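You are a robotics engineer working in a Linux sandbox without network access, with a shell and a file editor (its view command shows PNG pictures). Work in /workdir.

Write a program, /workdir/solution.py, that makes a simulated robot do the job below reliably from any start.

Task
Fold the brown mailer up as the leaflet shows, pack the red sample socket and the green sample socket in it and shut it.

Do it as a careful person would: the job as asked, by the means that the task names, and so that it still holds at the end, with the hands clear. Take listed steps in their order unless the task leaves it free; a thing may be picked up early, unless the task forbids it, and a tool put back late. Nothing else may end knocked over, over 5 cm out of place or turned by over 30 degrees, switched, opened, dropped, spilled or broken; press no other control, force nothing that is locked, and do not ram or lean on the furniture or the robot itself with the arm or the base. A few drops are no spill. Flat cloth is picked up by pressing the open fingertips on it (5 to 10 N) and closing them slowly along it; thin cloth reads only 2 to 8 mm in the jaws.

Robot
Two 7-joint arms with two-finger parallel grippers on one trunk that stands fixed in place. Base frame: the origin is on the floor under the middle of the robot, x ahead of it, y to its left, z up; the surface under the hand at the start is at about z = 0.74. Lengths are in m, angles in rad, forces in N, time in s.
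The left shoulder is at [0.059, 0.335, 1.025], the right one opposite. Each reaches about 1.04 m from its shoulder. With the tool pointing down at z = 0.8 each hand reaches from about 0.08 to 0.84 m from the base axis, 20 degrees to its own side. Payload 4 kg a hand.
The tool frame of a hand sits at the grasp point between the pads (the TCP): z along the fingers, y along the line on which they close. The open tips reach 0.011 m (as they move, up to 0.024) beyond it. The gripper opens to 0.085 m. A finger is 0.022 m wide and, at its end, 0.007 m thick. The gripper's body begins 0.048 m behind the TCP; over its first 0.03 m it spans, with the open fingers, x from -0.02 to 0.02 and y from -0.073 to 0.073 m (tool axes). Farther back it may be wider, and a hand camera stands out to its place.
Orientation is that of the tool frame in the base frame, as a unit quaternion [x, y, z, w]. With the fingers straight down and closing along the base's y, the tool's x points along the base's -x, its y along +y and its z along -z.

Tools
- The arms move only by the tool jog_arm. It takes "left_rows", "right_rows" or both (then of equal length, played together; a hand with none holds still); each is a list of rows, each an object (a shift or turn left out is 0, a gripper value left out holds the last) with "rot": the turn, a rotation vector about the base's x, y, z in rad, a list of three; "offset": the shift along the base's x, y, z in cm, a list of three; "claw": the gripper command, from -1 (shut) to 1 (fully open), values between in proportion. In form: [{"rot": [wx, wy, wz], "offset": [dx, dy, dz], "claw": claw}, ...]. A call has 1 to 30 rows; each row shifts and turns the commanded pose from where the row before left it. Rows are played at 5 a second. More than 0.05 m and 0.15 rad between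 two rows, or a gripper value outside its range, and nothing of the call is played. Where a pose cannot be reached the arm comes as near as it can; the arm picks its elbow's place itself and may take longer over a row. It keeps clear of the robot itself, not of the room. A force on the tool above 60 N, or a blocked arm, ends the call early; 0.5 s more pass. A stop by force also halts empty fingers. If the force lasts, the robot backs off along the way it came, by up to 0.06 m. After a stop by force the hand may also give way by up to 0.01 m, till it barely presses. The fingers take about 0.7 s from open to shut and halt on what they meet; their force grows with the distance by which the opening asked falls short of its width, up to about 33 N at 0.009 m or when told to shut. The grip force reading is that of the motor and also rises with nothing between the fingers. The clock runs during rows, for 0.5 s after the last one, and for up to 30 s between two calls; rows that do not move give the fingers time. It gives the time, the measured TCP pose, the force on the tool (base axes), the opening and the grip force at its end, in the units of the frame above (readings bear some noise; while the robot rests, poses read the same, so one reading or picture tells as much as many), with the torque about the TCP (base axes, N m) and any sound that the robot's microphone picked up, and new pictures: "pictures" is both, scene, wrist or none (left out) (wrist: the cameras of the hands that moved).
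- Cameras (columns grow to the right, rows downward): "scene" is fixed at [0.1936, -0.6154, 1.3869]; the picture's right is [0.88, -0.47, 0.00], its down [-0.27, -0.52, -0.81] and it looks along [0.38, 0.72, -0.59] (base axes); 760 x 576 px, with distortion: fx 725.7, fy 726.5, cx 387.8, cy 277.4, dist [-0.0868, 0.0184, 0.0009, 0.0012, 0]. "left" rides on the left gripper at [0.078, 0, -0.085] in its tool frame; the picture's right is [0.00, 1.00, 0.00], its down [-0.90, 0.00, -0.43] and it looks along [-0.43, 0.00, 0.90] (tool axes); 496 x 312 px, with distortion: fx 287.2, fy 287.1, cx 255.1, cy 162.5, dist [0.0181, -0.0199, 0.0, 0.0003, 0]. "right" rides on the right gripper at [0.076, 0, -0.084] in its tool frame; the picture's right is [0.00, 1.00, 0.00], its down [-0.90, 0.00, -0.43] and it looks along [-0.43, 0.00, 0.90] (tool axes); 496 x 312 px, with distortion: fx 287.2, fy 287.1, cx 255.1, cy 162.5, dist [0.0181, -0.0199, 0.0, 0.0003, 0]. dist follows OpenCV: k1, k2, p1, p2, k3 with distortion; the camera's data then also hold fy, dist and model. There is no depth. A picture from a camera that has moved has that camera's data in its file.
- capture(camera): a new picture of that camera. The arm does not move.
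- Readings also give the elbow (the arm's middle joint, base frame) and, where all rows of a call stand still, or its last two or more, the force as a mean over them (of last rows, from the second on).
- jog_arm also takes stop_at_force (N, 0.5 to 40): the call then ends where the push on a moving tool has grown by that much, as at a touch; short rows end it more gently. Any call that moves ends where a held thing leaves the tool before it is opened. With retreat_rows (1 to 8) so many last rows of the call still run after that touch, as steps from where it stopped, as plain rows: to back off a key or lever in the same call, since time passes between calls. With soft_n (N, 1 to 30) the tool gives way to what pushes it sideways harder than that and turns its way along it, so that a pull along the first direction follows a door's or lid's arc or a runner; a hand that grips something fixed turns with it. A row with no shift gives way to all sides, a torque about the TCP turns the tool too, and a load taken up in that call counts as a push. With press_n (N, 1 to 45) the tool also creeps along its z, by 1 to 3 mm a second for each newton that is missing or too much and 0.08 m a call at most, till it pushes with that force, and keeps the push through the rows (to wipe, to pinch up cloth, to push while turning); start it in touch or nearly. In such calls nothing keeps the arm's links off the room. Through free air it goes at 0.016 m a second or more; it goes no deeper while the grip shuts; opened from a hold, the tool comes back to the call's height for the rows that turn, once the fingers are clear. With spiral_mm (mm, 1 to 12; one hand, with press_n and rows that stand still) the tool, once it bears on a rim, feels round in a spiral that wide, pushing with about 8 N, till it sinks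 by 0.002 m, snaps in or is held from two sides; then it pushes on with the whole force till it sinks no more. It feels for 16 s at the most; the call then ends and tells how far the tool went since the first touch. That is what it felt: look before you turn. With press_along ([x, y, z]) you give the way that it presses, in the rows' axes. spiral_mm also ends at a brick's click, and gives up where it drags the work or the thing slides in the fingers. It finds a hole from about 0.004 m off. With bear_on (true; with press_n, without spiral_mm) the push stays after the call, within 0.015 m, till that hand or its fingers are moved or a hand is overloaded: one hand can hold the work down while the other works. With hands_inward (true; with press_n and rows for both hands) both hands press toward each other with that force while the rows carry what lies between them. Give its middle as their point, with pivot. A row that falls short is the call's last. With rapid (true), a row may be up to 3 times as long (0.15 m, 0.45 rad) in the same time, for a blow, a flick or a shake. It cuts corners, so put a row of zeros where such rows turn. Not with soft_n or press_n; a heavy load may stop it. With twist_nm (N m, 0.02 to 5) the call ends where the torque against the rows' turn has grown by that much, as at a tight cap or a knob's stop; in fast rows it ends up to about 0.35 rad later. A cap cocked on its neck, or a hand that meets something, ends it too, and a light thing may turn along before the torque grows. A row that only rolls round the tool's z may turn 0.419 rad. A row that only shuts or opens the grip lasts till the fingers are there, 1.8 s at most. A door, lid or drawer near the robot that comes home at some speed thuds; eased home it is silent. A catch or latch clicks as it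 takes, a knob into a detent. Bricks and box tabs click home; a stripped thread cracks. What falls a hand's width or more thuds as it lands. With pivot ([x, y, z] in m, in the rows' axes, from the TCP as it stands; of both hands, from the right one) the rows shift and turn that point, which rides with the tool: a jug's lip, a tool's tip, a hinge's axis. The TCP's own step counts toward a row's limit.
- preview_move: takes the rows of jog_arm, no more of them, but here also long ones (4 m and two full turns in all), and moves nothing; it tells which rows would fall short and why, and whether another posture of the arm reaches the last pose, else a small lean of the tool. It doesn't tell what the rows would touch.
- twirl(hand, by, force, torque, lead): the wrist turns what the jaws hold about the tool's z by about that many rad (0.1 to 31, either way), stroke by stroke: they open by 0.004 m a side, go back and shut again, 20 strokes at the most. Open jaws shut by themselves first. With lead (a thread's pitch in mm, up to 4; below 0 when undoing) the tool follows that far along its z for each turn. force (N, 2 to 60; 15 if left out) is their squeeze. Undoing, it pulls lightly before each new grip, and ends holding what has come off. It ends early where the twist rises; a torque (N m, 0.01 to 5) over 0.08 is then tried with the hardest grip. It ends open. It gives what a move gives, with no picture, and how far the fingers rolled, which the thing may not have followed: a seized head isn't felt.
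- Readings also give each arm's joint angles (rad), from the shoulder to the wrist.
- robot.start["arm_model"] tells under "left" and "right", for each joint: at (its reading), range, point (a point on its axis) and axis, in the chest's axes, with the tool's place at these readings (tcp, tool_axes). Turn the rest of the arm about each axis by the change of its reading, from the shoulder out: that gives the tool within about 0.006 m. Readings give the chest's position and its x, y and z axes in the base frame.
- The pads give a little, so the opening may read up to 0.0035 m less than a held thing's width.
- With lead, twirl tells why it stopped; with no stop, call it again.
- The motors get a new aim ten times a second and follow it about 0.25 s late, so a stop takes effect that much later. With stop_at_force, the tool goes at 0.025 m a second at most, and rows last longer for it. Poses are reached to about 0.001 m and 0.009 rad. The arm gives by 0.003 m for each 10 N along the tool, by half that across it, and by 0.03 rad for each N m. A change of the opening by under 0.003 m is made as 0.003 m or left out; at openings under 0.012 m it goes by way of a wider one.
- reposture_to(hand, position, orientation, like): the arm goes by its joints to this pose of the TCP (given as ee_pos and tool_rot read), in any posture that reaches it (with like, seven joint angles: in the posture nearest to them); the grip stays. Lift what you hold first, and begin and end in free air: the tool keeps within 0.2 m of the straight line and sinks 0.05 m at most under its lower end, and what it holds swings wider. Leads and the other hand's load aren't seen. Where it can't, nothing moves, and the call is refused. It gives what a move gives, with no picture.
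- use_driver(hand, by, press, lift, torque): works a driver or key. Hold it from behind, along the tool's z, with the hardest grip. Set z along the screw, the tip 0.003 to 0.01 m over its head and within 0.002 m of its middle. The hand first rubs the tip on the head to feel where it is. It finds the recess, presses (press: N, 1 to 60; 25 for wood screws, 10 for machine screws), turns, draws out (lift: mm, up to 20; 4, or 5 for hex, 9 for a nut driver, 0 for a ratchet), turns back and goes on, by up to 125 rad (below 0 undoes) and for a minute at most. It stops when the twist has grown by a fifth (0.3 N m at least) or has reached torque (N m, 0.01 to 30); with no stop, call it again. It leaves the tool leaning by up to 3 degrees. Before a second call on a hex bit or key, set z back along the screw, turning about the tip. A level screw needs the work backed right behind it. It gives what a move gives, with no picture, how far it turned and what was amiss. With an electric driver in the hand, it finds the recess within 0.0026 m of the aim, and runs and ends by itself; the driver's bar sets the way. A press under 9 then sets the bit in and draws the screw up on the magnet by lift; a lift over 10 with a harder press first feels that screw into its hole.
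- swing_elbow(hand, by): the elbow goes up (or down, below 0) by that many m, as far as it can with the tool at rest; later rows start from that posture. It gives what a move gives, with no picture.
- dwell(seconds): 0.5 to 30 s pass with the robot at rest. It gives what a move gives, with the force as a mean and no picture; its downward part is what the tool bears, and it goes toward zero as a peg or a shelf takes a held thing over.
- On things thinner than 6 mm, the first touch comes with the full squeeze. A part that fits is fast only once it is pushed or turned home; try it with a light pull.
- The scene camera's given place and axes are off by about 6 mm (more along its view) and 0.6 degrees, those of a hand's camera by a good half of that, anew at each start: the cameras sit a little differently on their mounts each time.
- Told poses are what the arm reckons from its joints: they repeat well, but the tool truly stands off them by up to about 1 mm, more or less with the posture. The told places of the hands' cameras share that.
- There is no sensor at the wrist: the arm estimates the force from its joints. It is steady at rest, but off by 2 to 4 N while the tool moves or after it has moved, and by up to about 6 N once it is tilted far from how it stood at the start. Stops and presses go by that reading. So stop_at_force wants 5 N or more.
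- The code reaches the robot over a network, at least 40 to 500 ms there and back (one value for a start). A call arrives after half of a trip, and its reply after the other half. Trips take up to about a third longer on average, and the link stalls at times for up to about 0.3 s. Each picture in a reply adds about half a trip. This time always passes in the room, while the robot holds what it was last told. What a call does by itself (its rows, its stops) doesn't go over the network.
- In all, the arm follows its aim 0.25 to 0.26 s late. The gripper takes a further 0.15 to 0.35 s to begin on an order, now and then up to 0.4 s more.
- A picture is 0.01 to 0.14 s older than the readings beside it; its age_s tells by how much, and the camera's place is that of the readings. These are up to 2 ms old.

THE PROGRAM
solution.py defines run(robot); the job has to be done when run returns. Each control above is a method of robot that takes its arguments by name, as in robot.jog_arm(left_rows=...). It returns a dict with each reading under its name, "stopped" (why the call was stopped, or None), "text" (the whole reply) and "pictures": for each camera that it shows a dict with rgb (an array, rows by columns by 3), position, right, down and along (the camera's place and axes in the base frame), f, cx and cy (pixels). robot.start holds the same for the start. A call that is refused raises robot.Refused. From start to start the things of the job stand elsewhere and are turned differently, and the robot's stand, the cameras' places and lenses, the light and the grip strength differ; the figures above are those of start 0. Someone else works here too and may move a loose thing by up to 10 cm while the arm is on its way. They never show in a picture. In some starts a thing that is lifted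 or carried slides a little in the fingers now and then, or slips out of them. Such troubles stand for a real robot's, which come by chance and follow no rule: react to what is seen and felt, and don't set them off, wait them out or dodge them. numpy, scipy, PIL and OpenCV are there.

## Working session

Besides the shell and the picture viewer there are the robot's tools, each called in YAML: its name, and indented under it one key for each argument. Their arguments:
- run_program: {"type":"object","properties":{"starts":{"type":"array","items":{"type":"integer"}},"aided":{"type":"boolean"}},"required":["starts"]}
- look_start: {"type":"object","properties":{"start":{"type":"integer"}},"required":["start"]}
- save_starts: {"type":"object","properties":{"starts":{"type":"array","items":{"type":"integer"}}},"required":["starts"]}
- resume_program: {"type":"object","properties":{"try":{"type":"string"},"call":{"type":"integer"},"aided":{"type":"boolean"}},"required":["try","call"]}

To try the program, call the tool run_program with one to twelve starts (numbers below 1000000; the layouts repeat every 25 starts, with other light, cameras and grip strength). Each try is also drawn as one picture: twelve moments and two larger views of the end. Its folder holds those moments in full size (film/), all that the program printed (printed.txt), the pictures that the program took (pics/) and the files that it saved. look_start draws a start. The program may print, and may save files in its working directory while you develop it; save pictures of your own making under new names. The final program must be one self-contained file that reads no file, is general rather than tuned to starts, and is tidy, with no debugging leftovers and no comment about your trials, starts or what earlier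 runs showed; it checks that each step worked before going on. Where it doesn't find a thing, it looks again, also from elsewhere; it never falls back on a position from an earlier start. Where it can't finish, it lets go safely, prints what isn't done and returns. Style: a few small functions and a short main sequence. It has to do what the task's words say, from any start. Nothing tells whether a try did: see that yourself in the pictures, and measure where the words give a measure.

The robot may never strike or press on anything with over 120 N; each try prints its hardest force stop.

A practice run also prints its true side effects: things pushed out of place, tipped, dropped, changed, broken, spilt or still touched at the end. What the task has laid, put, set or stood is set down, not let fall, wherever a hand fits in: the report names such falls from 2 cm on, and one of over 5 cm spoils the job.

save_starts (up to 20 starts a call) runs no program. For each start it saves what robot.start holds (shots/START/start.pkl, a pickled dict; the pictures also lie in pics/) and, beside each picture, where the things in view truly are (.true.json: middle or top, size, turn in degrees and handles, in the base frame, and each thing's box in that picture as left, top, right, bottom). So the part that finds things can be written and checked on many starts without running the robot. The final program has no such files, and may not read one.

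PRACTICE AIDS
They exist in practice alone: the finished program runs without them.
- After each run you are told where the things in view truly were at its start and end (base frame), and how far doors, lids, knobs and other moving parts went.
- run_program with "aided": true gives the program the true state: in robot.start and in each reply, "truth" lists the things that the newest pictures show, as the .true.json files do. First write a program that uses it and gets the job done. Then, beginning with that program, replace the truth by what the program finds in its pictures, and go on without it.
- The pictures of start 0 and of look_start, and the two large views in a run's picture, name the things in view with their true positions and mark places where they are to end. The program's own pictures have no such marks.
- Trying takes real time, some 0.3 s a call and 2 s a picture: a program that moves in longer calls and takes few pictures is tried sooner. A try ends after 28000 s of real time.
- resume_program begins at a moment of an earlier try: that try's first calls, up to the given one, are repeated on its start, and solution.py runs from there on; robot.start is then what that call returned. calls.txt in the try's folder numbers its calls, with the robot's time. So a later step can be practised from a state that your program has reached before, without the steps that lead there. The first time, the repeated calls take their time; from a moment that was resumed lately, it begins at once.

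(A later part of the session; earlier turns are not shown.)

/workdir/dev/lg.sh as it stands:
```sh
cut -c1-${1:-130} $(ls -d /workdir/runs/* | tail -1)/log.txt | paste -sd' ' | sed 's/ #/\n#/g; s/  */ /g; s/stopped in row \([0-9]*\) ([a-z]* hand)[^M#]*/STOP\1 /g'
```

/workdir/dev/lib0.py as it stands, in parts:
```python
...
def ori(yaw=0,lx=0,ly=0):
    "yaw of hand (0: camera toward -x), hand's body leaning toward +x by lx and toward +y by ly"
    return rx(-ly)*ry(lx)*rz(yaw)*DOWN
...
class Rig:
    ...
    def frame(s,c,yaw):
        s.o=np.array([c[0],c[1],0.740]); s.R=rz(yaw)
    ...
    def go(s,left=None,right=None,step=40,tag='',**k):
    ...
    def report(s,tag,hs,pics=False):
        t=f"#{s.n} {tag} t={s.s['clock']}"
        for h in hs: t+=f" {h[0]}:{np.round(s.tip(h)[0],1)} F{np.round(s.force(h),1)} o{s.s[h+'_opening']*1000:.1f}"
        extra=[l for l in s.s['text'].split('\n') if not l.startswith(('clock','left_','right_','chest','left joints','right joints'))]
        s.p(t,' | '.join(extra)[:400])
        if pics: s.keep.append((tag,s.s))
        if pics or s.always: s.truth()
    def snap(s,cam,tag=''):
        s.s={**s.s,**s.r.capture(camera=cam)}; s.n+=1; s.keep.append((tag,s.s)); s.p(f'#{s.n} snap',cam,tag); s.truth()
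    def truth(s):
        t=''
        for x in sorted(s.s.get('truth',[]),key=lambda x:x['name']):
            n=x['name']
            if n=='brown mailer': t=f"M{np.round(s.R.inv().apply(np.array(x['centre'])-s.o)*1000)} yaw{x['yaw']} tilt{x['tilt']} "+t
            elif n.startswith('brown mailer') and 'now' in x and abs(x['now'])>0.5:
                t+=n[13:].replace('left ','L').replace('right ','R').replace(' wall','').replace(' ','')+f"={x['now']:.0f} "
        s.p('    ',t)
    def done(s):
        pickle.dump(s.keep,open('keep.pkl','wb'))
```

run_program:
  starts: [0]
  aided: true

```text
start 0: the program ran to its end; ended at 55 s after 26 calls; force stops 0; side effects: sample box is still touched; picture: runs/009_start0/film.png
truly, at the start (base frame, m): brown mailer middle [0.39, 0.028, 0.741], turned -89.0 degrees; red sample socket middle [0.523, 0.255, 0.768], turned -69.0 degrees; brown mailer inside top [0.394, 0.028, 0.743], turned -89.0 degrees; green sample socket middle [0.615, -0.22, 0.768], turned -145.0 degrees; socket lid middle [0.526, 0.257, 0.794], turned to -0.0 degrees (shut 0.0, open 115.0); brown mailer left back ear middle [0.475, 0.143, 0.741], turned to 0.0 degrees (shut 90.0, open 0.0); brown mailer left inner wall middle [0.387, 0.231, 0.741], turned to 0.0 degrees (shut 90.0, open 0.0); brown mailer left wall top middle [0.387, 0.193, 0.741], turned to 0.0 degrees (shut 90.0, open 0.0); brown mailer left lid wing middle [0.564, 0.138, 0.741], turned to 0.0 degrees (shut 90.0, open 0.0); brown mailer left outer wall middle [0.388, 0.156, 0.741], turned to -0.0 degrees (shut 90.0, open 0.0); yellow plug middle [0.444, 0.392, 0.746], turned 90.0 degrees; brown mailer right wall top middle [0.393, -0.138, 0.741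], turned to 0.0 degrees (shut 90.0, open 0.0); brown mailer right inner wall middle [0.393, -0.175, 0.741], turned to 0.0 degrees (shut 90.0, open 0.0); brown mailer right outer wall middle [0.392, -0.1, 0.741], turned to -0.0 degrees (shut 90.0, open 0.0); brown mailer right back ear middle [0.479, -0.085, 0.741], turned to 0.0 degrees (shut 90.0, open 0.0); green plug middle [0.392, 0.392, 0.746], turned 90.0 degrees
truly, at the end (base frame, m): brown mailer middle [0.398, 0.027, 0.741], turned -89.0 degrees; red sample socket middle [0.523, 0.255, 0.768], turned -69.0 degrees; brown mailer inside top [0.402, 0.027, 0.743], turned -89.0 degrees; green sample socket middle [0.615, -0.22, 0.768], turned -145.0 degrees; brown mailer front wall middle [0.31, 0.025, 0.742], turned to 0.4 degrees (shut 90.0, open 0.0); brown mailer back wall middle [0.487, 0.029, 0.741], turned to -0.0 degrees (shut 90.0, open 0.0); brown mailer right front ear middle [0.313, -0.089, 0.742], turned to 0.0 degrees (shut 90.0, open 0.0); brown mailer left front ear middle [0.308, 0.139, 0.742], turned to 0.2 degrees (shut 90.0, open 0.0); brown mailer right outer wall middle [0.401, -0.101, 0.742], turned to 0.0 degrees (shut 90.0, open 0.0); brown mailer left outer wall middle [0.395, 0.155, 0.742], turned to 0.1 degrees (shut 90.0, open 0.0); brown mailer right back ear middle [0.487, -0.085, 0.742], turned to 0.0 degrees (shut 90.0, open 0.0); brown mailer left back ear middle [0.482, 0.143, 0.742], turned to 0.2 degrees (shut 90.0, open 0.0); brown mailer right wall top middle [0.402, -0.139, 0.742], turned to -0.0 degrees (shut 90.0, open 0.0); brown mailer left wall top middle [0.394, 0.193, 0.742], turned to -0.0 degrees (shut 90.0, open 0.0); brown mailer right inner wall middle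 [0.402, -0.176, 0.742], turned to -0.0 degrees (shut 90.0, open 0.0); brown mailer left inner wall middle [0.393, 0.23, 0.742], turned to -0.0 degrees (shut 90.0, open 0.0)
truly, parts that move: socket lid turns from 0 (shut) to 115 (open) degrees: -0 at the start, -0 to -0 on the way, -0 at the end; brown mailer left back ear turns from 90 (shut) to 0 (open) degrees: 0 at the start, 0 to 0.2 on the way, 0.2 at the end; brown mailer left inner wall turns from 90 (shut) to 0 (open) degrees: 0 at the start, 0 to 0 on the way, -0 at the end; brown mailer left wall top turns from 90 (shut) to 0 (open) degrees: 0 at the start, 0 to 0 on the way, -0 at the end; brown mailer left lid wing turns from 90 (shut) to 0 (open) degrees: 0 at the start, 0 to 0 on the way, 0 at the end; brown mailer left outer wall turns from 90 (shut) to 0 (open) degrees: -0 at the start, -0 to 0.1 on the way, 0.1 at the end; brown mailer right wall top turns from 90 (shut) to 0 (open) degrees: 0 at the start, 0 to 0 on the way, -0 at the end; brown mailer right inner wall turns from 90 (shut) to 0 (open) degrees: 0 at the start, 0 to 0 on the way, -0 at the end
```

```bash
cd /workdir; dev/lg.sh 250
```

```text
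#1 above t=6.6 l:[-29.5 -0.7 10. ] F[0.8 0.1 0.2] o85.3 r:[-142.9 -122.3 12.3] F[ 0.6 0.5 -0.3] o0.0 
#2 t=8.5 r:[-141.2 -22.8 12. ] F[1.3 0.3 0.6] o0.0 
#3 touch table t=9.9 r:[-141.2 -22.6 0.2] F[1. 1.3 2. ] o0.0 STOP1 #4 touch base t=11.6 l:[-40.5 -0.9 -4.2] F[-1.4 0.6 2.3] o85.3 STOP2 #5 bear t=13.2 l:[-40.4 -0.7 -4.9] F[-6.9 4.5 25.8] o85.7 
#6 edge t=14.7 r:[-136.5 -22.1 0.5] F[0.3 1.8 2.3] o0.0 M[0. 0. 1.] yaw-89.0 tilt0 
#7 edge t=15.5 r:[-133.5 -21.7 0. ] F[-1.9 1. 3.3] o0.0 M[0. 0. 1.] yaw-89.0 tilt0 
#8 edge t=16.3 r:[-133.5 -21.8 0. ] F[-3. 1.2 2.6] o0.0 M[0. 0. 1.] yaw-89.0 tilt0 
#9 lift10 t=17.9 r:[-130.3 -21.3 11.9] F[ 1.9 1. -0.4] o0.0 M[0. 0. 1.] yaw-89.0 tilt0 
#10 lift20 t=19.2 r:[-127. -21.5 24. ] F[2. 1.7 0.5] o0.0 M[0. 0. 1.] yaw-89.0 tilt0 
#11 lift45 t=20.8 r:[-111.4 -21.9 46.8] F[-0.9 0.4 0.5] o0.0 M[-0. -1. 1.] yaw-89.0 tilt0 
#12 back t=21.6 r:[-125.2 -22. 30.8] F[-0.3 1. 1. ] o0.0 M[-0. -1. 1.] yaw-89.0 tilt0 
#13 back t=22.5 r:[-136.6 -22.1 10. ] F[-0.5 1.3 1. ] o0.0 M[-0. -1. 1.] yaw-89.0 tilt0 
#14 90 t=25.1 r:[-66.8 -22.1 50.2] F[-0.8 1.1 0.4] o0.0 M[-0. -1. 1.] yaw-89.0 tilt0 
#15 wait t=26.6 r:[-66.6 -21.3 50.4] F[-0.7 0.5 0.3] o0.0 M[ 1. -1. 1.] yaw-89.0 tilt0 
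#16 back t=28.8 r:[-130.8 -23. 19.9] F[-0.1 0.4 0.6] o0.0 M[ 1. -1. 1.] yaw-89.0 tilt0 
#17 touch base t=30.1 l:[-34.5 -2. -4.2] F[-1. -0.1 -0.1] o85.3 STOP1 M[ 7. -1. 1.] yaw-89.0 tilt0 
#18 bear t=31.6 l:[-34.8 -2.4 -5.2] F[-5. 4.5 25.3] o85.7 M[ 8. -1. 1.] yaw-89.0 tilt0 
#19 120 t=34.4 r:[-40.3 -22.3 45.2] F[-0.9 -0.3 1.3] o0.0 M[ 8. -1. 1.] yaw-89.0 tilt0 
#20 back t=36.9 r:[-131. -23. 30.5] F[-0.3 0. 0.4] o0.0 M[ 8. -1. 1.] yaw-89.0 tilt0 
#21 150 t=40.1 r:[-19.9 -22. 32.6] F[0.1 0.6 1.2] o0.0 M[ 8. -1. 1.] yaw-89.0 tilt0 
#22 back t=43.1 r:[-120.8 -22.7 40.5] F[0.2 1. 0.4] o0.0 M[ 8. -1. 1.] yaw-89.0 tilt0 
#23 170 t=46.5 r:[-11.5 -20.2 23.6] F[-5.4 -2.2 9.2] o0.0 M[ 8. -1. 1.] yaw-89.0 tilt0 
#24 back t=49.8 r:[-120.4 -22.3 55.9] F[-0.9 0.9 0.2] o0.0 M[ 8. -1. 1.] yaw-89.0 tilt0 
#25 snap right M[ 8. -1. 1.] yaw-89.0 tilt0 
```

```bash
cd /workdir; cat >> dev/lib0.py <<'E'
def ang(g,name):
    for x in g.s.get('truth',[]):
        if x['name']=='brown mailer '+name: return x['now']
E
cat > dev/e3.py <<'E'
def run(robot):
    g=Rig(robot); g.frame((0.390,0.028),1.1); Y=-22
    try:
        g.go(left=[((0,150,220),ori(90),85),((-30,0,150),ori(180,25,0),85),((-40,0,5),None)],right=[((-145,Y-100,150),ori(0,-2,0),0),((-142,Y-100,12),None)],tag='above')
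        g.go(right=[((-142,Y,8),None)],left=[((-40,0,-3),None)])
        z0=0
        g.go(left=[(None,None,None,5)],press_n=30,bear_on=True,press_along=[0,0,-1],tag='bear')
        g.go(right=[((-138,Y,z0),None),((-134,Y,z0),None),((-128,Y,z0),None)],tag='edge',pictures='wrist'); g.always=True
        def arc(a,r,l): return ((-54-11-r*np.cos(np.radians(a)),Y,z0+(r+5)*np.sin(np.radians(a))),ori(0,-l,0))
        g.go(right=[arc(a,63,2) for a in range(2,5,2)],tag='lift4')
        g.go(right=[arc(a,63,2) for a in range(6,11,2)],tag='lift10')
        g.go(right=[arc(a,62,2) for a in range(12,22,3)],tag='lift20')
        if ang(g,'front wall')<5: return
        g.go(right=[arc(a,61,a-20) for a in range(25,46,5)],tag='lift45')
        g.go(right=[((-125,Y,30),None)],tag='back')
        g.go(right=[((-136,Y,10),None)],tag='back')
        if ang(g,'front wall')<5: return
        g.go(right=[((-120,Y,25),None),((-90,Y,45),None),((-66,Y,50),ori(0,-30))],step=15,tag='90')
        g.go(right=[((-130,Y,20),None)],step=15,tag='back')
        g.go(left=[((-40,0,20),None),((45,0,15),ori(180,30,0)),((45,0,-2),None)],tag='touch base')
        g.go(left=[(None,None,None,5)],press_n=25,bear_on=True,press_along=[0,0,-1],tag='bear')
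        g.go(right=[((-90,Y,45),None),((-66.5,Y,50),None),((-40,Y,45),None)],step=15,tag='120')
        g.go(right=[((-130,Y,30),None)],step=15,tag='back')
        g.go(right=[((-66.5,Y,50),None),((-40,Y,45),None),((-20,Y,32),None)],step=15,tag='150',pictures='wrist')
        g.go(right=[((-40,Y,50),None),((-120,Y,40),None)],step=15,tag='back')
        g.go(right=[((-66.5,Y,50),None),((-40,Y,45),None),((-20,Y,32),None),((-15,Y,15),None)],step=15,tag='170')
        g.go(right=[((-20,Y,40),None),((-40,Y,55),None),((-120,Y,55),None)],step=15,tag='back')
        g.s=robot.dwell(seconds=5); g.snap('right')
    finally: g.done()
E
cat dev/lib0.py dev/e3.py > solution.py
```

```text
(no output)
```

run_program:
  starts: [0]
  aided: true

```text
start 0: the program ran to its end; ended at 14 s after 7 calls; force stops 0; side effects: sample box is still touched; picture: runs/010_start0/film.png
truly, at the start (base frame, m): brown mailer middle [0.39, 0.028, 0.741], turned -89.0 degrees; red sample socket middle [0.523, 0.255, 0.768], turned -69.0 degrees; brown mailer inside top [0.394, 0.028, 0.743], turned -89.0 degrees; green sample socket middle [0.615, -0.22, 0.768], turned -145.0 degrees; socket lid middle [0.526, 0.257, 0.794], turned to -0.0 degrees (shut 0.0, open 115.0); brown mailer left back ear middle [0.475, 0.143, 0.741], turned to 0.0 degrees (shut 90.0, open 0.0); brown mailer left inner wall middle [0.387, 0.231, 0.741], turned to 0.0 degrees (shut 90.0, open 0.0); brown mailer left wall top middle [0.387, 0.193, 0.741], turned to 0.0 degrees (shut 90.0, open 0.0); brown mailer left lid wing middle [0.564, 0.138, 0.741], turned to 0.0 degrees (shut 90.0, open 0.0); brown mailer left outer wall middle [0.388, 0.156, 0.741], turned to -0.0 degrees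 (shut 90.0, open 0.0); yellow plug middle [0.444, 0.392, 0.746], turned 90.0 degrees; brown mailer right wall top middle [0.393, -0.138, 0.741], turned to 0.0 degrees (shut 90.0, open 0.0); brown mailer right inner wall middle [0.393, -0.175, 0.741], turned to 0.0 degrees (shut 90.0, open 0.0); brown mailer right outer wall middle [0.392, -0.1, 0.741], turned to -0.0 degrees (shut 90.0, open 0.0); brown mailer right back ear middle [0.479, -0.085, 0.741], turned to 0.0 degrees (shut 90.0, open 0.0); green plug middle [0.392, 0.392, 0.746], turned 90.0 degrees
truly, at the end (base frame, m): brown mailer middle [0.391, 0.027, 0.741], turned -89.0 degrees; red sample socket middle [0.523, 0.255, 0.768], turned -69.0 degrees; brown mailer inside top [0.395, 0.027, 0.743], turned -89.0 degrees; green sample socket middle [0.615, -0.22, 0.768], turned -145.0 degrees; brown mailer front wall middle [0.303, 0.026, 0.742], turned to 0.1 degrees (shut 90.0, open 0.0); brown mailer right front ear middle [0.306, -0.088, 0.742], turned to 0.0 degrees (shut 90.0, open 0.0); brown mailer back wall middle [0.48, 0.029, 0.741], turned to -0.0 degrees (shut 90.0, open 0.0); brown mailer left front ear middle [0.302, 0.139, 0.742], turned to 0.0 degrees (shut 90.0, open 0.0); brown mailer right outer wall middle [0.394, -0.101, 0.741], turned to 0.0 degrees (shut 90.0, open 0.0); brown mailer left outer wall middle [0.389, 0.155, 0.741], turned to 0.0 degrees (shut 90.0, open 0.0); brown mailer right back ear middle [0.48, -0.085, 0.742], turned to 0.0 degrees (shut 90.0, open 0.0); brown mailer left back ear middle [0.476, 0.143, 0.742], turned to 0.0 degrees (shut 90.0, open 0.0); brown mailer right wall top middle [0.394, -0.139, 0.742], turned to -0.0 degrees (shut 90.0, open 0.0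); brown mailer left wall top middle [0.388, 0.193, 0.742], turned to -0.0 degrees (shut 90.0, open 0.0); brown mailer right inner wall middle [0.395, -0.176, 0.742], turned to -0.0 degrees (shut 90.0, open 0.0); brown mailer lid middle [0.567, 0.031, 0.742], turned to -0.0 degrees (shut 90.0, open 0.0)
truly, parts that move: socket lid turns from 0 (shut) to 115 (open) degrees: -0 at the start, -0 to -0 on the way, -0 at the end; brown mailer left back ear turns from 90 (shut) to 0 (open) degrees: 0 at the start, 0 to 0 on the way, 0 at the end; brown mailer left inner wall turns from 90 (shut) to 0 (open) degrees: 0 at the start, 0 to 0 on the way, -0 at the end; brown mailer left wall top turns from 90 (shut) to 0 (open) degrees: 0 at the start, 0 to 0 on the way, -0 at the end; brown mailer left lid wing turns from 90 (shut) to 0 (open) degrees: 0 at the start, 0 to 0 on the way, 0 at the end; brown mailer left outer wall turns from 90 (shut) to 0 (open) degrees: -0 at the start, -0 to -0 on the way, 0 at the end; brown mailer right wall top turns from 90 (shut) to 0 (open) degrees: 0 at the start, 0 to 0 on the way, -0 at the end; brown mailer right inner wall turns from 90 (shut) to 0 (open) degrees: 0 at the start, 0 to 0 on the way, -0 at the end
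```

```bash
cd /workdir; dev/lg.sh 250
```

```text
#1 above t=6.6 l:[-39.9 0.2 5.2] F[0.6 0.1 0.2] o85.3 r:[-142.8 -122.5 11.9] F[ 0.2 0.7 -0.2] o0.0 
#2 t=7.9 l:[-39.8 0.1 -2.6] F[ 1.1 0.6 -0.3] o85.3 r:[-142.7 -22.1 7.9] F[1.2 0.2 1.5] o0.0 
#3 bear t=9.4 l:[-39.5 -0.2 -5.1] F[-4.7 6.1 30. ] o85.7 
#4 edge t=10.6 r:[-133.5 -22.3 0.4] F[-6.8 2.6 1.6] o0.0 M[0. 0. 1.] yaw-89.0 tilt0 
#5 lift4 t=11.6 r:[-133.3 -22.4 4.4] F[-4.7 2. 0.2] o0.0 M[0. 0. 1.] yaw-89.0 tilt0 front=3 
#6 lift10 t=12.8 r:[-132.2 -22.4 10.5] F[-5.4 0.3 -1.1] o0.0 M[ 1. -1. 1.] yaw-89.0 tilt0 front=8 
#7 lift20 t=14.1 r:[-123.1 -22.3 23.9] F[0.7 2. 1.5] o0.0 M[ 1. -1. 1.] yaw-89.0 tilt0 
```

```bash
cd /workdir; python3 - <<'E'
s=open('dev/e3.py').read()
s=s.replace("((-128,Y,z0),None)],tag='edge'","((-124,Y,z0-0.5),None)],tag='edge'")
s=s.replace("press_n=30","press_n=40")
s=s.replace("def arc(a,r,l): return ((-54-11-r*np.cos(np.radians(a)),Y,z0+(r+5)*np.sin(np.radians(a))),ori(0,-l,0))","def arc(a,r,l): return ((-54-11-r*np.cos(np.radians(a)),Y,z0-0.5+(r+5)*np.sin(np.radians(a))),ori(0,-l,0))")
s=s.replace("arc(a,63,2)","arc(a,58,2)")
s=s.replace("        g.go(right=[arc(a,62,2) for a in range(12,22,3)],tag='lift20')\n","        for b in (14,18,22,26,30): g.go(right=[arc(a,57,2) for a in (b-2,b)],tag=f'lift{b}')\n")
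s=s.replace("g.go(right=[arc(a,61,a-20) for a in range(25,46,5)],tag='lift45')","g.go(right=[arc(a,57,a-30) for a in range(35,46,5)],tag='lift45')")
open('dev/e3.py','w').write(s)
E
cat dev/lib0.py dev/e3.py > solution.py
```

```text
(no output)
```

run_program:
  starts: [0]
  aided: true

```text
start 0: the program ran to its end; ended at 47 s after 26 calls; force stops 0; side effects: sample box is still touched; picture: runs/011_start0/film.png
truly, at the start (base frame, m): brown mailer middle [0.39, 0.028, 0.741], turned -89.0 degrees; red sample socket middle [0.523, 0.255, 0.768], turned -69.0 degrees; brown mailer inside top [0.394, 0.028, 0.743], turned -89.0 degrees; green sample socket middle [0.615, -0.22, 0.768], turned -145.0 degrees; socket lid middle [0.526, 0.257, 0.794], turned to -0.0 degrees (shut 0.0, open 115.0); brown mailer left back ear middle [0.475, 0.143, 0.741], turned to 0.0 degrees (shut 90.0, open 0.0); brown mailer left inner wall middle [0.387, 0.231, 0.741], turned to 0.0 degrees (shut 90.0, open 0.0); brown mailer left wall top middle [0.387, 0.193, 0.741], turned to 0.0 degrees (shut 90.0, open 0.0); brown mailer left lid wing middle [0.564, 0.138, 0.741], turned to 0.0 degrees (shut 90.0, open 0.0); brown mailer left outer wall middle [0.388, 0.156, 0.741], turned to -0.0 degrees (shut 90.0, open 0.0); yellow plug middle [0.444, 0.392, 0.746], turned 90.0 degrees; brown mailer right wall top middle [0.393, -0.138, 0.741], turned to 0.0 degrees (shut 90.0, open 0.0); brown mailer right inner wall middle [0.393, -0.175, 0.741], turned to 0.0 degrees (shut 90.0, open 0.0); brown mailer right outer wall middle [0.392, -0.1, 0.741], turned to -0.0 degrees (shut 90.0, open 0.0); brown mailer right back ear middle [0.479, -0.085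, 0.741], turned to 0.0 degrees (shut 90.0, open 0.0); green plug middle [0.392, 0.392, 0.746], turned 90.0 degrees
truly, at the end (base frame, m): brown mailer middle [0.397, 0.027, 0.741], turned -88.0 degrees; red sample socket middle [0.523, 0.255, 0.768], turned -69.0 degrees; brown mailer inside top [0.401, 0.027, 0.743], turned -88.0 degrees; green sample socket middle [0.615, -0.22, 0.768], turned -145.0 degrees; brown mailer back wall middle [0.486, 0.029, 0.741], turned to 0.0 degrees (shut 90.0, open 0.0); brown mailer front wall middle [0.311, 0.024, 0.751], turned to 16.3 degrees (shut 90.0, open 0.0); brown mailer left back ear middle [0.481, 0.143, 0.742], turned to 0.0 degrees (shut 90.0, open 0.0); brown mailer right back ear middle [0.487, -0.085, 0.742], turned to 0.3 degrees (shut 90.0, open 0.0); brown mailer right front ear middle [0.315, -0.09, 0.751], turned to 0.0 degrees (shut 90.0, open 0.0); brown mailer lid middle [0.573, 0.031, 0.742], turned to -0.0 degrees (shut 90.0, open 0.0); brown mailer left outer wall middle [0.394, 0.155, 0.742], turned to 0.1 degrees (shut 90.0, open 0.0); brown mailer right outer wall middle [0.401, -0.101, 0.742], turned to 0.2 degrees (shut 90.0, open 0.0); brown mailer left front ear middle [0.309, 0.138, 0.751], turned to 0.0 degrees (shut 90.0, open 0.0); brown mailer left lid wing middle [0.57, 0.139, 0.741], turned to 0.0 degrees (shut 90.0, open 0.0); brown mailer left wall top middle [0.393, 0.192, 0.742], turned to -0.0 degrees (shut 90.0, open 0.0); brown mailer right lid wing middle [0.575, -0.076, 0.742], turned to 0.1 degrees (shut 90.0, open 0.0)
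truly, parts that move: socket lid turns from 0 (shut) to 115 (open) degrees: -0 at the start, -0 to -0 on the way, -0 at the end; brown mailer left back ear turns from 90 (shut) to 0 (open) degrees: 0 at the start, 0 to 0 on the way, 0 at the end; brown mailer left inner wall turns from 90 (shut) to 0 (open) degrees: 0 at the start, 0 to 0 on the way, 0 at the end; brown mailer left wall top turns from 90 (shut) to 0 (open) degrees: 0 at the start, 0 to 0 on the way, -0 at the end; brown mailer left lid wing turns from 90 (shut) to 0 (open) degrees: 0 at the start, 0 to 0 on the way, 0 at the end; brown mailer left outer wall turns from 90 (shut) to 0 (open) degrees: -0 at the start, -0 to 0.4 on the way, 0.1 at the end; brown mailer right wall top turns from 90 (shut) to 0 (open) degrees: 0 at the start, -0.1 to 0 on the way, -0.1 at the end; brown mailer right inner wall turns from 90 (shut) to 0 (open) degrees: 0 at the start, 0 to 0 on the way, -0 at the end
```

```bash
cd /workdir; dev/lg.sh 250
```

```text
#1 above t=6.6 l:[-39.9 0.2 5.2] F[0.6 0.1 0.2] o85.3 r:[-142.8 -122.5 11.9] F[ 0.2 0.7 -0.2] o0.0 
#2 t=7.9 l:[-39.8 0.1 -2.6] F[ 1.1 0.6 -0.3] o85.3 r:[-142.7 -22.1 7.9] F[1.2 0.2 1.5] o0.0 
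#3 bear t=9.4 l:[-39.5 -0.4 -5.2] F[-6.3 7.9 41.1] o85.7 
#4 edge t=10.6 r:[-131.4 -22.4 -0.1] F[-10.2 1.1 2.7] o0.0 M[ 2. -1. 1.] yaw-89.0 tilt0 
#5 lift4 t=11.6 r:[-131. -22.7 2.5] F[-11.3 1.5 -0.8] o0.0 M[ 2. -1. 1.] yaw-89.0 tilt0 front=2 
#6 lift10 t=12.8 r:[-130.3 -22.6 8.9] F[-9.5 0.6 -1.9] o0.0 M[ 3. -1. 1.] yaw-89.0 tilt0 front=8 
#7 lift14 t=13.7 r:[-129.3 -22.9 13.2] F[-10.7 0. -1.8] o0.0 M[ 3. -1. 1.] yaw-89.0 tilt0 front=11 
#8 lift18 t=14.7 r:[-128.2 -23. 17.2] F[-11.5 0.5 -0.8] o0.0 M[ 3. -1. 1.] yaw-88.0 tilt0 front=15 
#9 lift22 t=15.6 r:[-126.8 -23.1 21.5] F[-11.2 -0.8 -0.2] o0.0 M[ 3. -1. 1.] yaw-88.0 tilt0 front=18 
#10 lift26 t=16.6 r:[-125.1 -23.2 26.2] F[-12.1 -0.9 0.8] o0.0 M[ 3. -1. 1.] yaw-88.0 tilt0 front=22 
#11 lift30 t=17.6 r:[-122.9 -23.2 30.3] F[-12.8 -0.4 2.3] o0.0 M[ 3. -1. 1.] yaw-88.0 tilt0 front=26 
#12 lift45 t=18.8 r:[-111.5 -22.8 44.5] F[-7.4 -0.5 2.6] o0.0 M[ 4. -1. 1.] yaw-88.0 tilt0 front=42 
#13 back t=19.6 r:[-125.9 -22.3 30. ] F[0.6 0.1 0.9] o0.0 M[ 4. -1. 1.] yaw-88.0 tilt0 front=16 
#14 back t=20.4 r:[-136.9 -22.6 10.3] F[ 0.1 -0.1 1. ] o0.0 M[ 4. -1. 1.] yaw-88.0 tilt0 front=16 
#15 90 t=22.4 r:[-66.4 -22.2 50.4] F[-0.5 0.7 0.6] o0.0 M[ 4. -1. 1.] yaw-88.0 tilt0 front=16 
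#16 back t=24.0 r:[-130.8 -22.5 20.1] F[0. 0.3 0.7] o0.0 M[ 4. -1. 1.] yaw-88.0 tilt0 front=16 
#17 touch base t=25.5 l:[38.5 1.5 -3.6] F[-13.1 6.3 32.8] o85.7 M[ 6. -1. 1.] yaw-89.0 tilt0 front=16 
#18 bear t=27.1 l:[38.6 1.5 -3.5] F[-10.8 4.6 24.4] o85.7 M[ 6. -1. 2.] yaw-88.0 tilt0 front=16 
#19 120 t=29.4 r:[-41. -22.4 45.1] F[-1.5 0.3 1.5] o0.0 M[ 6. -1. 1.] yaw-88.0 tilt0 front=16 
#20 back t=31.5 r:[-131.1 -21.6 30.8] F[-0.9 0.1 0.7] o0.0 M[ 7. -1. 1.] yaw-88.0 tilt0 front=16 
#21 150 t=33.8 r:[-21.3 -22.5 32.6] F[0.2 0.1 1.2] o0.0 M[ 7. -1. 1.] yaw-88.0 tilt0 front=16 
#22 back t=36.0 r:[-121.5 -22.7 40.3] F[-0.9 0.8 0.7] o0.0 M[ 7. -1. 1.] yaw-88.0 tilt0 front=16 
#23 170 t=38.7 r:[-16.7 -22.3 15.5] F[-0.3 -0.4 2. ] o0.0 M[ 7. -1. 1.] yaw-88.0 tilt0 front=16 
#24 back t=41.3 r:[-121.5 -22.4 56.1] F[-1. 1.2 0.8] o0.0 M[ 7. -1. 1.] yaw-88.0 tilt0 front=16 
#25 snap right M[ 7. -1. 1.] yaw-88.0 tilt0 front=16 
```

```bash
cd /workdir; cat > dev/e4.py <<'E'
def run(robot):
    g=Rig(robot); g.frame((0.394,0.027),1.6); Y=-22; g.always=True
    def at(a,r=55,l=30):
        R=ori(0,-l); e=np.array([-54-r*np.cos(np.radians(a))-1.5*np.sin(np.radians(a)),Y,1.5+r*np.sin(np.radians(a))-1.5*np.cos(np.radians(a))])
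        return (e-R.apply([-11,0,0]),R)
    def arc(a,b,r=55): return [at(x,r) for x in np.linspace(a,b,int(abs(b-a)/12)+2)]
    try:
        g.go(right=[at(8,72),at(8,60)]+arc(10,60),tag='60')
        g.go(right=arc(60,20),tag='back')
        g.go(right=arc(20,88),tag='90')
        g.go(right=arc(88,30),tag='back')
        g.go(left=[((-40,0,25),None)]); g.cmd.pop('left')
        g.go(left=[((40,0,15),ori(180,30,0)),((40,0,-2),None)],tag='touch base')
        g.go(left=[(None,None,None,5)],press_n=35,bear_on=True,press_along=[0,0,-1],tag='bear')
        g.go(right=arc(30,105),tag='105')
        g.go(right=arc(105,45),tag='back')
        g.go(right=arc(45,120),tag='120')
        g.go(right=arc(120,55),tag='back')
        g.go(right=arc(55,140,50),tag='140',pictures='wrist')
        g.go(right=arc(140,65,50),tag='back')
        g.go(right=arc(65,160,45),tag='160')
        g.go(right=arc(160,70,45),tag='back')
        g.s=robot.dwell(seconds=8); g.truth()
    finally: g.done()
E
cat dev/lib0.py dev/e4.py > solution.py
```

```text
(no output)
```

resume_program:
  try: "011_start0"
  call: 14
  aided: true

```text
start 0: the program ran to its end; ended at 58 s after 16 calls; force stops 0; side effects: sample box back is still touched; picture: runs/012_start0/film.png
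truly, at the start (base frame, m): brown mailer middle [0.39, 0.028, 0.741], turned -89.0 degrees; red sample socket middle [0.523, 0.255, 0.768], turned -69.0 degrees; brown mailer inside top [0.394, 0.028, 0.743], turned -89.0 degrees; green sample socket middle [0.615, -0.22, 0.768], turned -145.0 degrees; socket lid middle [0.526, 0.257, 0.794], turned to -0.0 degrees (shut 0.0, open 115.0); brown mailer left back ear middle [0.475, 0.143, 0.741], turned to 0.0 degrees (shut 90.0, open 0.0); brown mailer left inner wall middle [0.387, 0.231, 0.741], turned to 0.0 degrees (shut 90.0, open 0.0); brown mailer left wall top middle [0.387, 0.193, 0.741], turned to 0.0 degrees (shut 90.0, open 0.0); brown mailer left lid wing middle [0.564, 0.138, 0.741], turned to 0.0 degrees (shut 90.0, open 0.0); brown mailer left outer wall middle [0.388, 0.156, 0.741], turned to -0.0 degrees (shut 90.0, open 0.0); yellow plug middle [0.444, 0.392, 0.746], turned 90.0 degrees; brown mailer right wall top middle [0.393, -0.138, 0.741], turned to 0.0 degrees (shut 90.0, open 0.0); brown mailer right inner wall middle [0.393, -0.175, 0.741], turned to 0.0 degrees (shut 90.0, open 0.0); brown mailer right outer wall middle [0.392, -0.1, 0.741], turned to -0.0 degrees (shut 90.0, open 0.0); brown mailer right back ear middle [0.479, -0.085, 0.741], turned to 0.0 degrees (shut 90.0, open 0.0); green plug middle [0.392, 0.392, 0.746], turned 90.0 degrees
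truly, at the end (base frame, m): brown mailer middle [0.395, 0.026, 0.742], turned -88.0 degrees; red sample socket middle [0.523, 0.255, 0.768], turned -69.0 degrees; brown mailer inside top [0.399, 0.026, 0.743], turned -88.0 degrees; green sample socket middle [0.615, -0.22, 0.768], turned -145.0 degrees; brown mailer back wall middle [0.484, 0.029, 0.741], turned to 0.5 degrees (shut 90.0, open 0.0); brown mailer front wall middle [0.333, 0.025, 0.776], turned to 75.9 degrees (shut 90.0, open 0.0); brown mailer right front ear middle [0.336, -0.089, 0.774], turned to -0.9 degrees (shut 90.0, open 0.0); brown mailer right back ear middle [0.485, -0.085, 0.742], turned to 0.2 degrees (shut 90.0, open 0.0); brown mailer left back ear middle [0.479, 0.143, 0.742], turned to 0.1 degrees (shut 90.0, open 0.0); brown mailer lid middle [0.57, 0.032, 0.741], turned to -0.0 degrees (shut 90.0, open 0.0); brown mailer right outer wall middle [0.399, -0.102, 0.742], turned to 0.0 degrees (shut 90.0, open 0.0); brown mailer left outer wall middle [0.391, 0.154, 0.742], turned to 0.1 degrees (shut 90.0, open 0.0); brown mailer left front ear middle [0.33, 0.138, 0.774], turned to -0.9 degrees (shut 90.0, open 0.0); brown mailer right lid wing middle [0.573, -0.076, 0.742], turned to 0.1 degrees (shut 90.0, open 0.0); brown mailer left lid wing middle [0.567, 0.139, 0.742], turned to 0.0 degrees (shut 90.0, open 0.0); brown mailer right wall top middle [0.4, -0.139, 0.742], turned to 0.0 degrees (shut 90.0, open 0.0)
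truly, parts that move: socket lid turns from 0 (shut) to 115 (open) degrees: -0 at the start, -0 to -0 on the way, -0 at the end; brown mailer left back ear turns from 90 (shut) to 0 (open) degrees: 0 at the start, 0 to 0.1 on the way, 0.1 at the end; brown mailer left inner wall turns from 90 (shut) to 0 (open) degrees: 0 at the start, 0 to 0 on the way, -0 at the end; brown mailer left wall top turns from 90 (shut) to 0 (open) degrees: 0 at the start, 0 to 0 on the way, -0 at the end; brown mailer left lid wing turns from 90 (shut) to 0 (open) degrees: 0 at the start, 0 to 0 on the way, 0 at the end; brown mailer left outer wall turns from 90 (shut) to 0 (open) degrees: -0 at the start, -0 to 1 on the way, 0.1 at the end; brown mailer right wall top turns from 90 (shut) to 0 (open) degrees: 0 at the start, -0.1 to 0 on the way, 0 at the end; brown mailer right inner wall turns from 90 (shut) to 0 (open) degrees: 0 at the start, 0 to 0 on the way, -0 at the end
```

```bash
cd /workdir; dev/lg.sh 250
```

```text
#1 60 t=22.9 r:[-92.7 -22. 42.2] F[-2.8 -1.5 -1.7] o0.0 M[0. 0. 1.] yaw-88.0 tilt0 front=60 
#2 back t=24.5 r:[-115.6 -22.3 13.2] F[-0.6 0.4 0.6] o0.0 M[0. 0. 1.] yaw-88.0 tilt0 front=30 
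#3 90 t=26.4 r:[-67.8 -21.5 50.8] F[-4.3 -0.3 -1.4] o0.0 M[0. 0. 1.] yaw-88.0 tilt0 front=87 
#4 back t=28.2 r:[-112. -21.8 22.1] F[ 0.2 -0.8 0.3] o0.0 M[0. 0. 1.] yaw-88.0 tilt0 front=42 
#5 t=28.9 l:[-43.7 2.4 5.9] F[-0.4 -1.1 -0.8] o85.3 M[0. 0. 2.] yaw-88.0 tilt0 front=42 
#6 touch base t=30.3 l:[41.1 -0.5 -0.9] F[-1.1 0.5 -1.1] o85.3 M[0. 0. 2.] yaw-88.0 tilt0 front=42 
#7 bear t=31.9 l:[41.1 -1.1 -3.8] F[-8.9 7.8 35.3] o85.7 M[0. 0. 2.] yaw-88.0 tilt0 front=42 
#8 105 t=34.0 r:[-52.4 -22.1 50.3] F[-3.7 -1.2 2. ] o0.0 M[0. 0. 6.] yaw-88.0 tilt5 back=5 front=100 Louter=1 Router=1 
#9 back t=36.0 r:[-103.6 -21.7 33.8] F[-0.5 0.6 1.2] o0.0 M[0. 0. 3.] yaw-88.0 tilt1 back=1 front=49 Louter=1 Router=1 
#10 120 t=38.1 r:[-38.1 -22. 44.8] F[-4.8 0.1 2. ] o0.0 M[0. 0. 4.] yaw-88.0 tilt3 back=3 front=119 Louter=1 Router=1 
#11 back t=40.3 r:[-96.4 -22.3 40. ] F[0. 0.2 1.2] o0.0 M[0. 0. 3.] yaw-88.0 tilt1 back=1 front=59 Louter=1 Router=1 
#12 140 t=42.6 r:[-28.9 -21.4 30.4] F[-7.4 0.6 3.3] o0.0 M[ 1. -0. 3.] yaw-88.0 tilt1 back=2 front=137 Lfrontear=-2 Rfrontear=-2 
#13 back t=44.8 r:[-85.8 -22.1 40. ] F[0. 0.1 1.4] o0.0 M[ 1. -0. 2.] yaw-88.0 tilt1 back=1 front=70 Lfrontear=-1 Rfrontear=-1 
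#14 160 t=47.2 r:[-29.3 -21.5 22.5] F[-18.9 -4.1 25.4] o0.0 M[ 1. -0. 1.] yaw-88.0 tilt0 front=142 Lfrontear=-7 Rfrontear=-7 
#15 back t=49.5 r:[-80.7 -21.8 37.5] F[0.2 0.2 0.7] o0.0 M[ 1. -1. 2.] yaw-88.0 tilt1 front=76 Lfrontear=-1 Rfrontear=-1 M[ 1. -1. 2.] yaw-88.0 tilt0 front=76 Lfrontear=-1 Rfrontear=-1 
```

```bash
cd /workdir
cat > dev/e4.py <<'E'
def run(robot):
    g=Rig(robot); g.frame((0.394,0.027),1.6); Y=-22; g.always=True
    def at(a,r=55,l=30):
        R=ori(0,-l); e=np.array([-54-r*np.cos(np.radians(a))-1.5*np.sin(np.radians(a)),Y,1.5+r*np.sin(np.radians(a))-1.5*np.cos(np.radians(a))])
        return (e-R.apply([-11,0,0]),R)
    def arc(a,b,r=55): return [at(x,r) for x in np.linspace(a,b,int(abs(b-a)/15)+2)]
    try:
        g.go(right=[at(8,72),at(8,60)]+arc(10,60),tag='60')
        g.go(left=[((-40,0,25),None)]); g.cmd.pop('left')
        g.go(left=[((60,0,15),ori(180,40,0)),((60,0,-2),None)],tag='touch base')
        g.go(left=[(None,None,None,5)],press_n=35,bear_on=True,press_along=[0,0,-1],tag='bear')
        g.go(right=arc(60,130),tag='130')
        g.go(right=arc(130,45),tag='back')
        g.go(right=arc(45,130),tag='130')
        g.go(right=arc(130,45),tag='back')
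        g.go(right=arc(45,130),tag='130')
        g.s=robot.dwell(seconds=10); g.report('dwell',['right'])
        g.go(right=arc(130,45),tag='back')
        g.go(right=arc(45,135,60),tag='135')
        for a in (145,155,165): g.go(right=[at(a,62)],tag=str(a))
        g.snap('scene')
        g.go(right=arc(160,55,55),tag='back')
        g.s=robot.dwell(seconds=3); g.truth()
    finally: g.done()
E
cat dev/lib0.py dev/e4.py > solution.py
```

```text
(no output)
```

resume_program:
  try: "011_start0"
  call: 14
  aided: true

```text
start 0: the program ran to its end; ended at 59 s after 18 calls; force stops 0; side effects: sample box is still touched; picture: runs/013_start0/film.png
truly, at the start (base frame, m): brown mailer middle [0.39, 0.028, 0.741], turned -89.0 degrees; red sample socket middle [0.523, 0.255, 0.768], turned -69.0 degrees; brown mailer inside top [0.394, 0.028, 0.743], turned -89.0 degrees; green sample socket middle [0.615, -0.22, 0.768], turned -145.0 degrees; socket lid middle [0.526, 0.257, 0.794], turned to -0.0 degrees (shut 0.0, open 115.0); brown mailer left back ear middle [0.475, 0.143, 0.741], turned to 0.0 degrees (shut 90.0, open 0.0); brown mailer left inner wall middle [0.387, 0.231, 0.741], turned to 0.0 degrees (shut 90.0, open 0.0); brown mailer left wall top middle [0.387, 0.193, 0.741], turned to 0.0 degrees (shut 90.0, open 0.0); brown mailer left lid wing middle [0.564, 0.138, 0.741], turned to 0.0 degrees (shut 90.0, open 0.0); brown mailer left outer wall middle [0.388, 0.156, 0.741], turned to -0.0 degrees (shut 90.0, open 0.0); yellow plug middle [0.444, 0.392, 0.746], turned 90.0 degrees; brown mailer right wall top middle [0.393, -0.138, 0.741], turned to 0.0 degrees (shut 90.0, open 0.0); brown mailer right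 inner wall middle [0.393, -0.175, 0.741], turned to 0.0 degrees (shut 90.0, open 0.0); brown mailer right outer wall middle [0.392, -0.1, 0.741], turned to -0.0 degrees (shut 90.0, open 0.0); brown mailer right back ear middle [0.479, -0.085, 0.741], turned to 0.0 degrees (shut 90.0, open 0.0); green plug middle [0.392, 0.392, 0.746], turned 90.0 degrees
truly, at the end (base frame, m): brown mailer middle [0.425, 0.024, 0.741], turned -88.0 degrees; red sample socket middle [0.523, 0.255, 0.768], turned -69.0 degrees; brown mailer inside top [0.429, 0.024, 0.743], turned -88.0 degrees; green sample socket middle [0.615, -0.22, 0.768], turned -145.0 degrees; brown mailer back wall middle [0.513, 0.027, 0.741], turned to 0.0 degrees (shut 90.0, open 0.0); brown mailer front wall middle [0.34, 0.021, 0.757], turned to 26.5 degrees (shut 90.0, open 0.0); brown mailer right front ear middle [0.345, -0.092, 0.756], turned to 0.0 degrees (shut 90.0, open 0.0); brown mailer left back ear middle [0.508, 0.141, 0.742], turned to 0.0 degrees (shut 90.0, open 0.0); brown mailer right back ear middle [0.516, -0.086, 0.742], turned to 0.3 degrees (shut 90.0, open 0.0); brown mailer lid middle [0.6, 0.03, 0.742], turned to -0.0 degrees (shut 90.0, open 0.0); brown mailer left outer wall middle [0.42, 0.152, 0.742], turned to 0.1 degrees (shut 90.0, open 0.0); brown mailer right outer wall middle [0.429, -0.104, 0.742], turned to 0.0 degrees (shut 90.0, open 0.0); brown mailer left front ear middle [0.337, 0.135, 0.756], turned to 0.0 degrees (shut 90.0, open 0.0); brown mailer right lid wing middle [0.603, -0.077, 0.742], turned to 0.1 degrees (shut 90.0, open 0.0); brown mailer left wall top middle [0.419, 0.19, 0.742], turned to 0.0 degrees (shut 90.0, open 0.0); brown mailer right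 wall top middle [0.43, -0.141, 0.742], turned to -0.0 degrees (shut 90.0, open 0.0)
truly, parts that move: socket lid turns from 0 (shut) to 115 (open) degrees: -0 at the start, -0 to -0 on the way, -0 at the end; brown mailer left back ear turns from 90 (shut) to 0 (open) degrees: 0 at the start, 0 to 0 on the way, 0 at the end; brown mailer left inner wall turns from 90 (shut) to 0 (open) degrees: 0 at the start, 0 to 0 on the way, -0 at the end; brown mailer left wall top turns from 90 (shut) to 0 (open) degrees: 0 at the start, 0 to 0 on the way, 0 at the end; brown mailer left lid wing turns from 90 (shut) to 0 (open) degrees: 0 at the start, 0 to 0.2 on the way, 0.1 at the end; brown mailer left outer wall turns from 90 (shut) to 0 (open) degrees: -0 at the start, -0 to 0.4 on the way, 0.1 at the end; brown mailer right wall top turns from 90 (shut) to 0 (open) degrees: 0 at the start, -0.1 to 0 on the way, -0 at the end; brown mailer right inner wall turns from 90 (shut) to 0 (open) degrees: 0 at the start, 0 to 0 on the way, -0 at the end
```

```bash
cd /workdir; dev/lg.sh 250
```

```text
#1 60 t=22.8 r:[-92.9 -21.8 42.3] F[-3.5 -0. -1.4] o0.0 M[0. 0. 1.] yaw-88.0 tilt0 front=60 
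#2 t=23.6 l:[-42.4 2.1 6.6] F[-0.1 0. -0.6] o85.3 M[14. -0. 9.] yaw-89.0 tilt5 back=3 front=40 lid=2 
#3 touch base t=25.0 l:[59.6 -0.5 -0. ] F[-0.4 0.8 3.6] o85.3 M[30. -3. 1.] yaw-88.0 tilt0 front=27 
#4 bear t=26.6 l:[59.6 -0.9 -0.7] F[-8.2 7.6 35.9] o85.7 M[30. -3. 1.] yaw-88.0 tilt0 front=27 
#5 130 t=28.4 r:[-28.5 -22.3 39.5] F[-0.3 0.2 0.2] o0.0 M[30. -3. 1.] yaw-88.0 tilt0 front=27 
#6 back t=30.3 r:[-103.2 -22.3 34.2] F[0.2 1.1 2.4] o0.0 M[30. -3. 1.] yaw-88.0 tilt0 front=27 
#7 130 t=32.3 r:[-28.9 -21.5 39.1] F[ 0.5 -0.1 1.2] o0.0 M[30. -3. 1.] yaw-88.0 tilt0 front=27 
#8 back t=34.2 r:[-103.1 -22.5 34. ] F[-0.4 -0.3 1.5] o0.0 M[30. -3. 1.] yaw-88.0 tilt0 front=27 
#9 130 t=36.2 r:[-28.7 -22.3 38.8] F[-1.4 0.5 0.1] o0.0 M[30. -3. 1.] yaw-88.0 tilt0 front=27 
#9 dwell t=46.8 r:[-29.1 -22.1 39.1] F[-1.2 0.5 0.1] o0.0 M[30. -3. 1.] yaw-88.0 tilt0 front=26 
#10 back t=48.7 r:[-102.8 -22. 34. ] F[-0.4 -0.4 -0.8] o0.0 M[31. -3. 1.] yaw-88.0 tilt0 front=26 
#11 135 t=50.9 r:[-21.8 -21.4 39.8] F[-0.4 0.6 1.1] o0.0 M[31. -3. 1.] yaw-88.0 tilt0 front=26 
#12 145 t=51.6 r:[-13.2 -22. 32.6] F[-0.2 0.4 0. ] o0.0 M[31. -3. 1.] yaw-88.0 tilt0 front=26 
#13 155 t=52.4 r:[ -8. -22.1 23.7] F[-0.6 0.7 0.1] o0.0 M[31. -4. 1.] yaw-88.0 tilt0 front=26 
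#14 165 t=53.2 r:[ -3.9 -21.2 13.6] F[-0. -0.2 -0.2] o0.0 M[31. -4. 1.] yaw-88.0 tilt0 front=26 
#15 snap scene M[31. -4. 1.] yaw-88.0 tilt0 front=26 
#16 back t=55.8 r:[-96.5 -22. 40. ] F[-0.5 1.2 -0.5] o0.0 M[31. -4. 1.] yaw-88.0 tilt0 front=26 M[31. -4. 1.] yaw-88.0 tilt0 front=26 
```

```bash
cd /workdir; python3 - <<'E'
s=open('dev/e4.py').read()
s=s.replace("+arc(10,60),tag='60')","+arc(10,85)+arc(85,30),tag='60')").replace("arc(60,130)","arc(30,130)").replace("((60,0,15),ori(180,40,0)),((60,0,-2),None)","((45,0,15),ori(180,40,0)),((45,0,0),None)")
open('dev/e4.py','w').write(s)
E
cat dev/lib0.py dev/e4.py > solution.py
```

```text
(no output)
```

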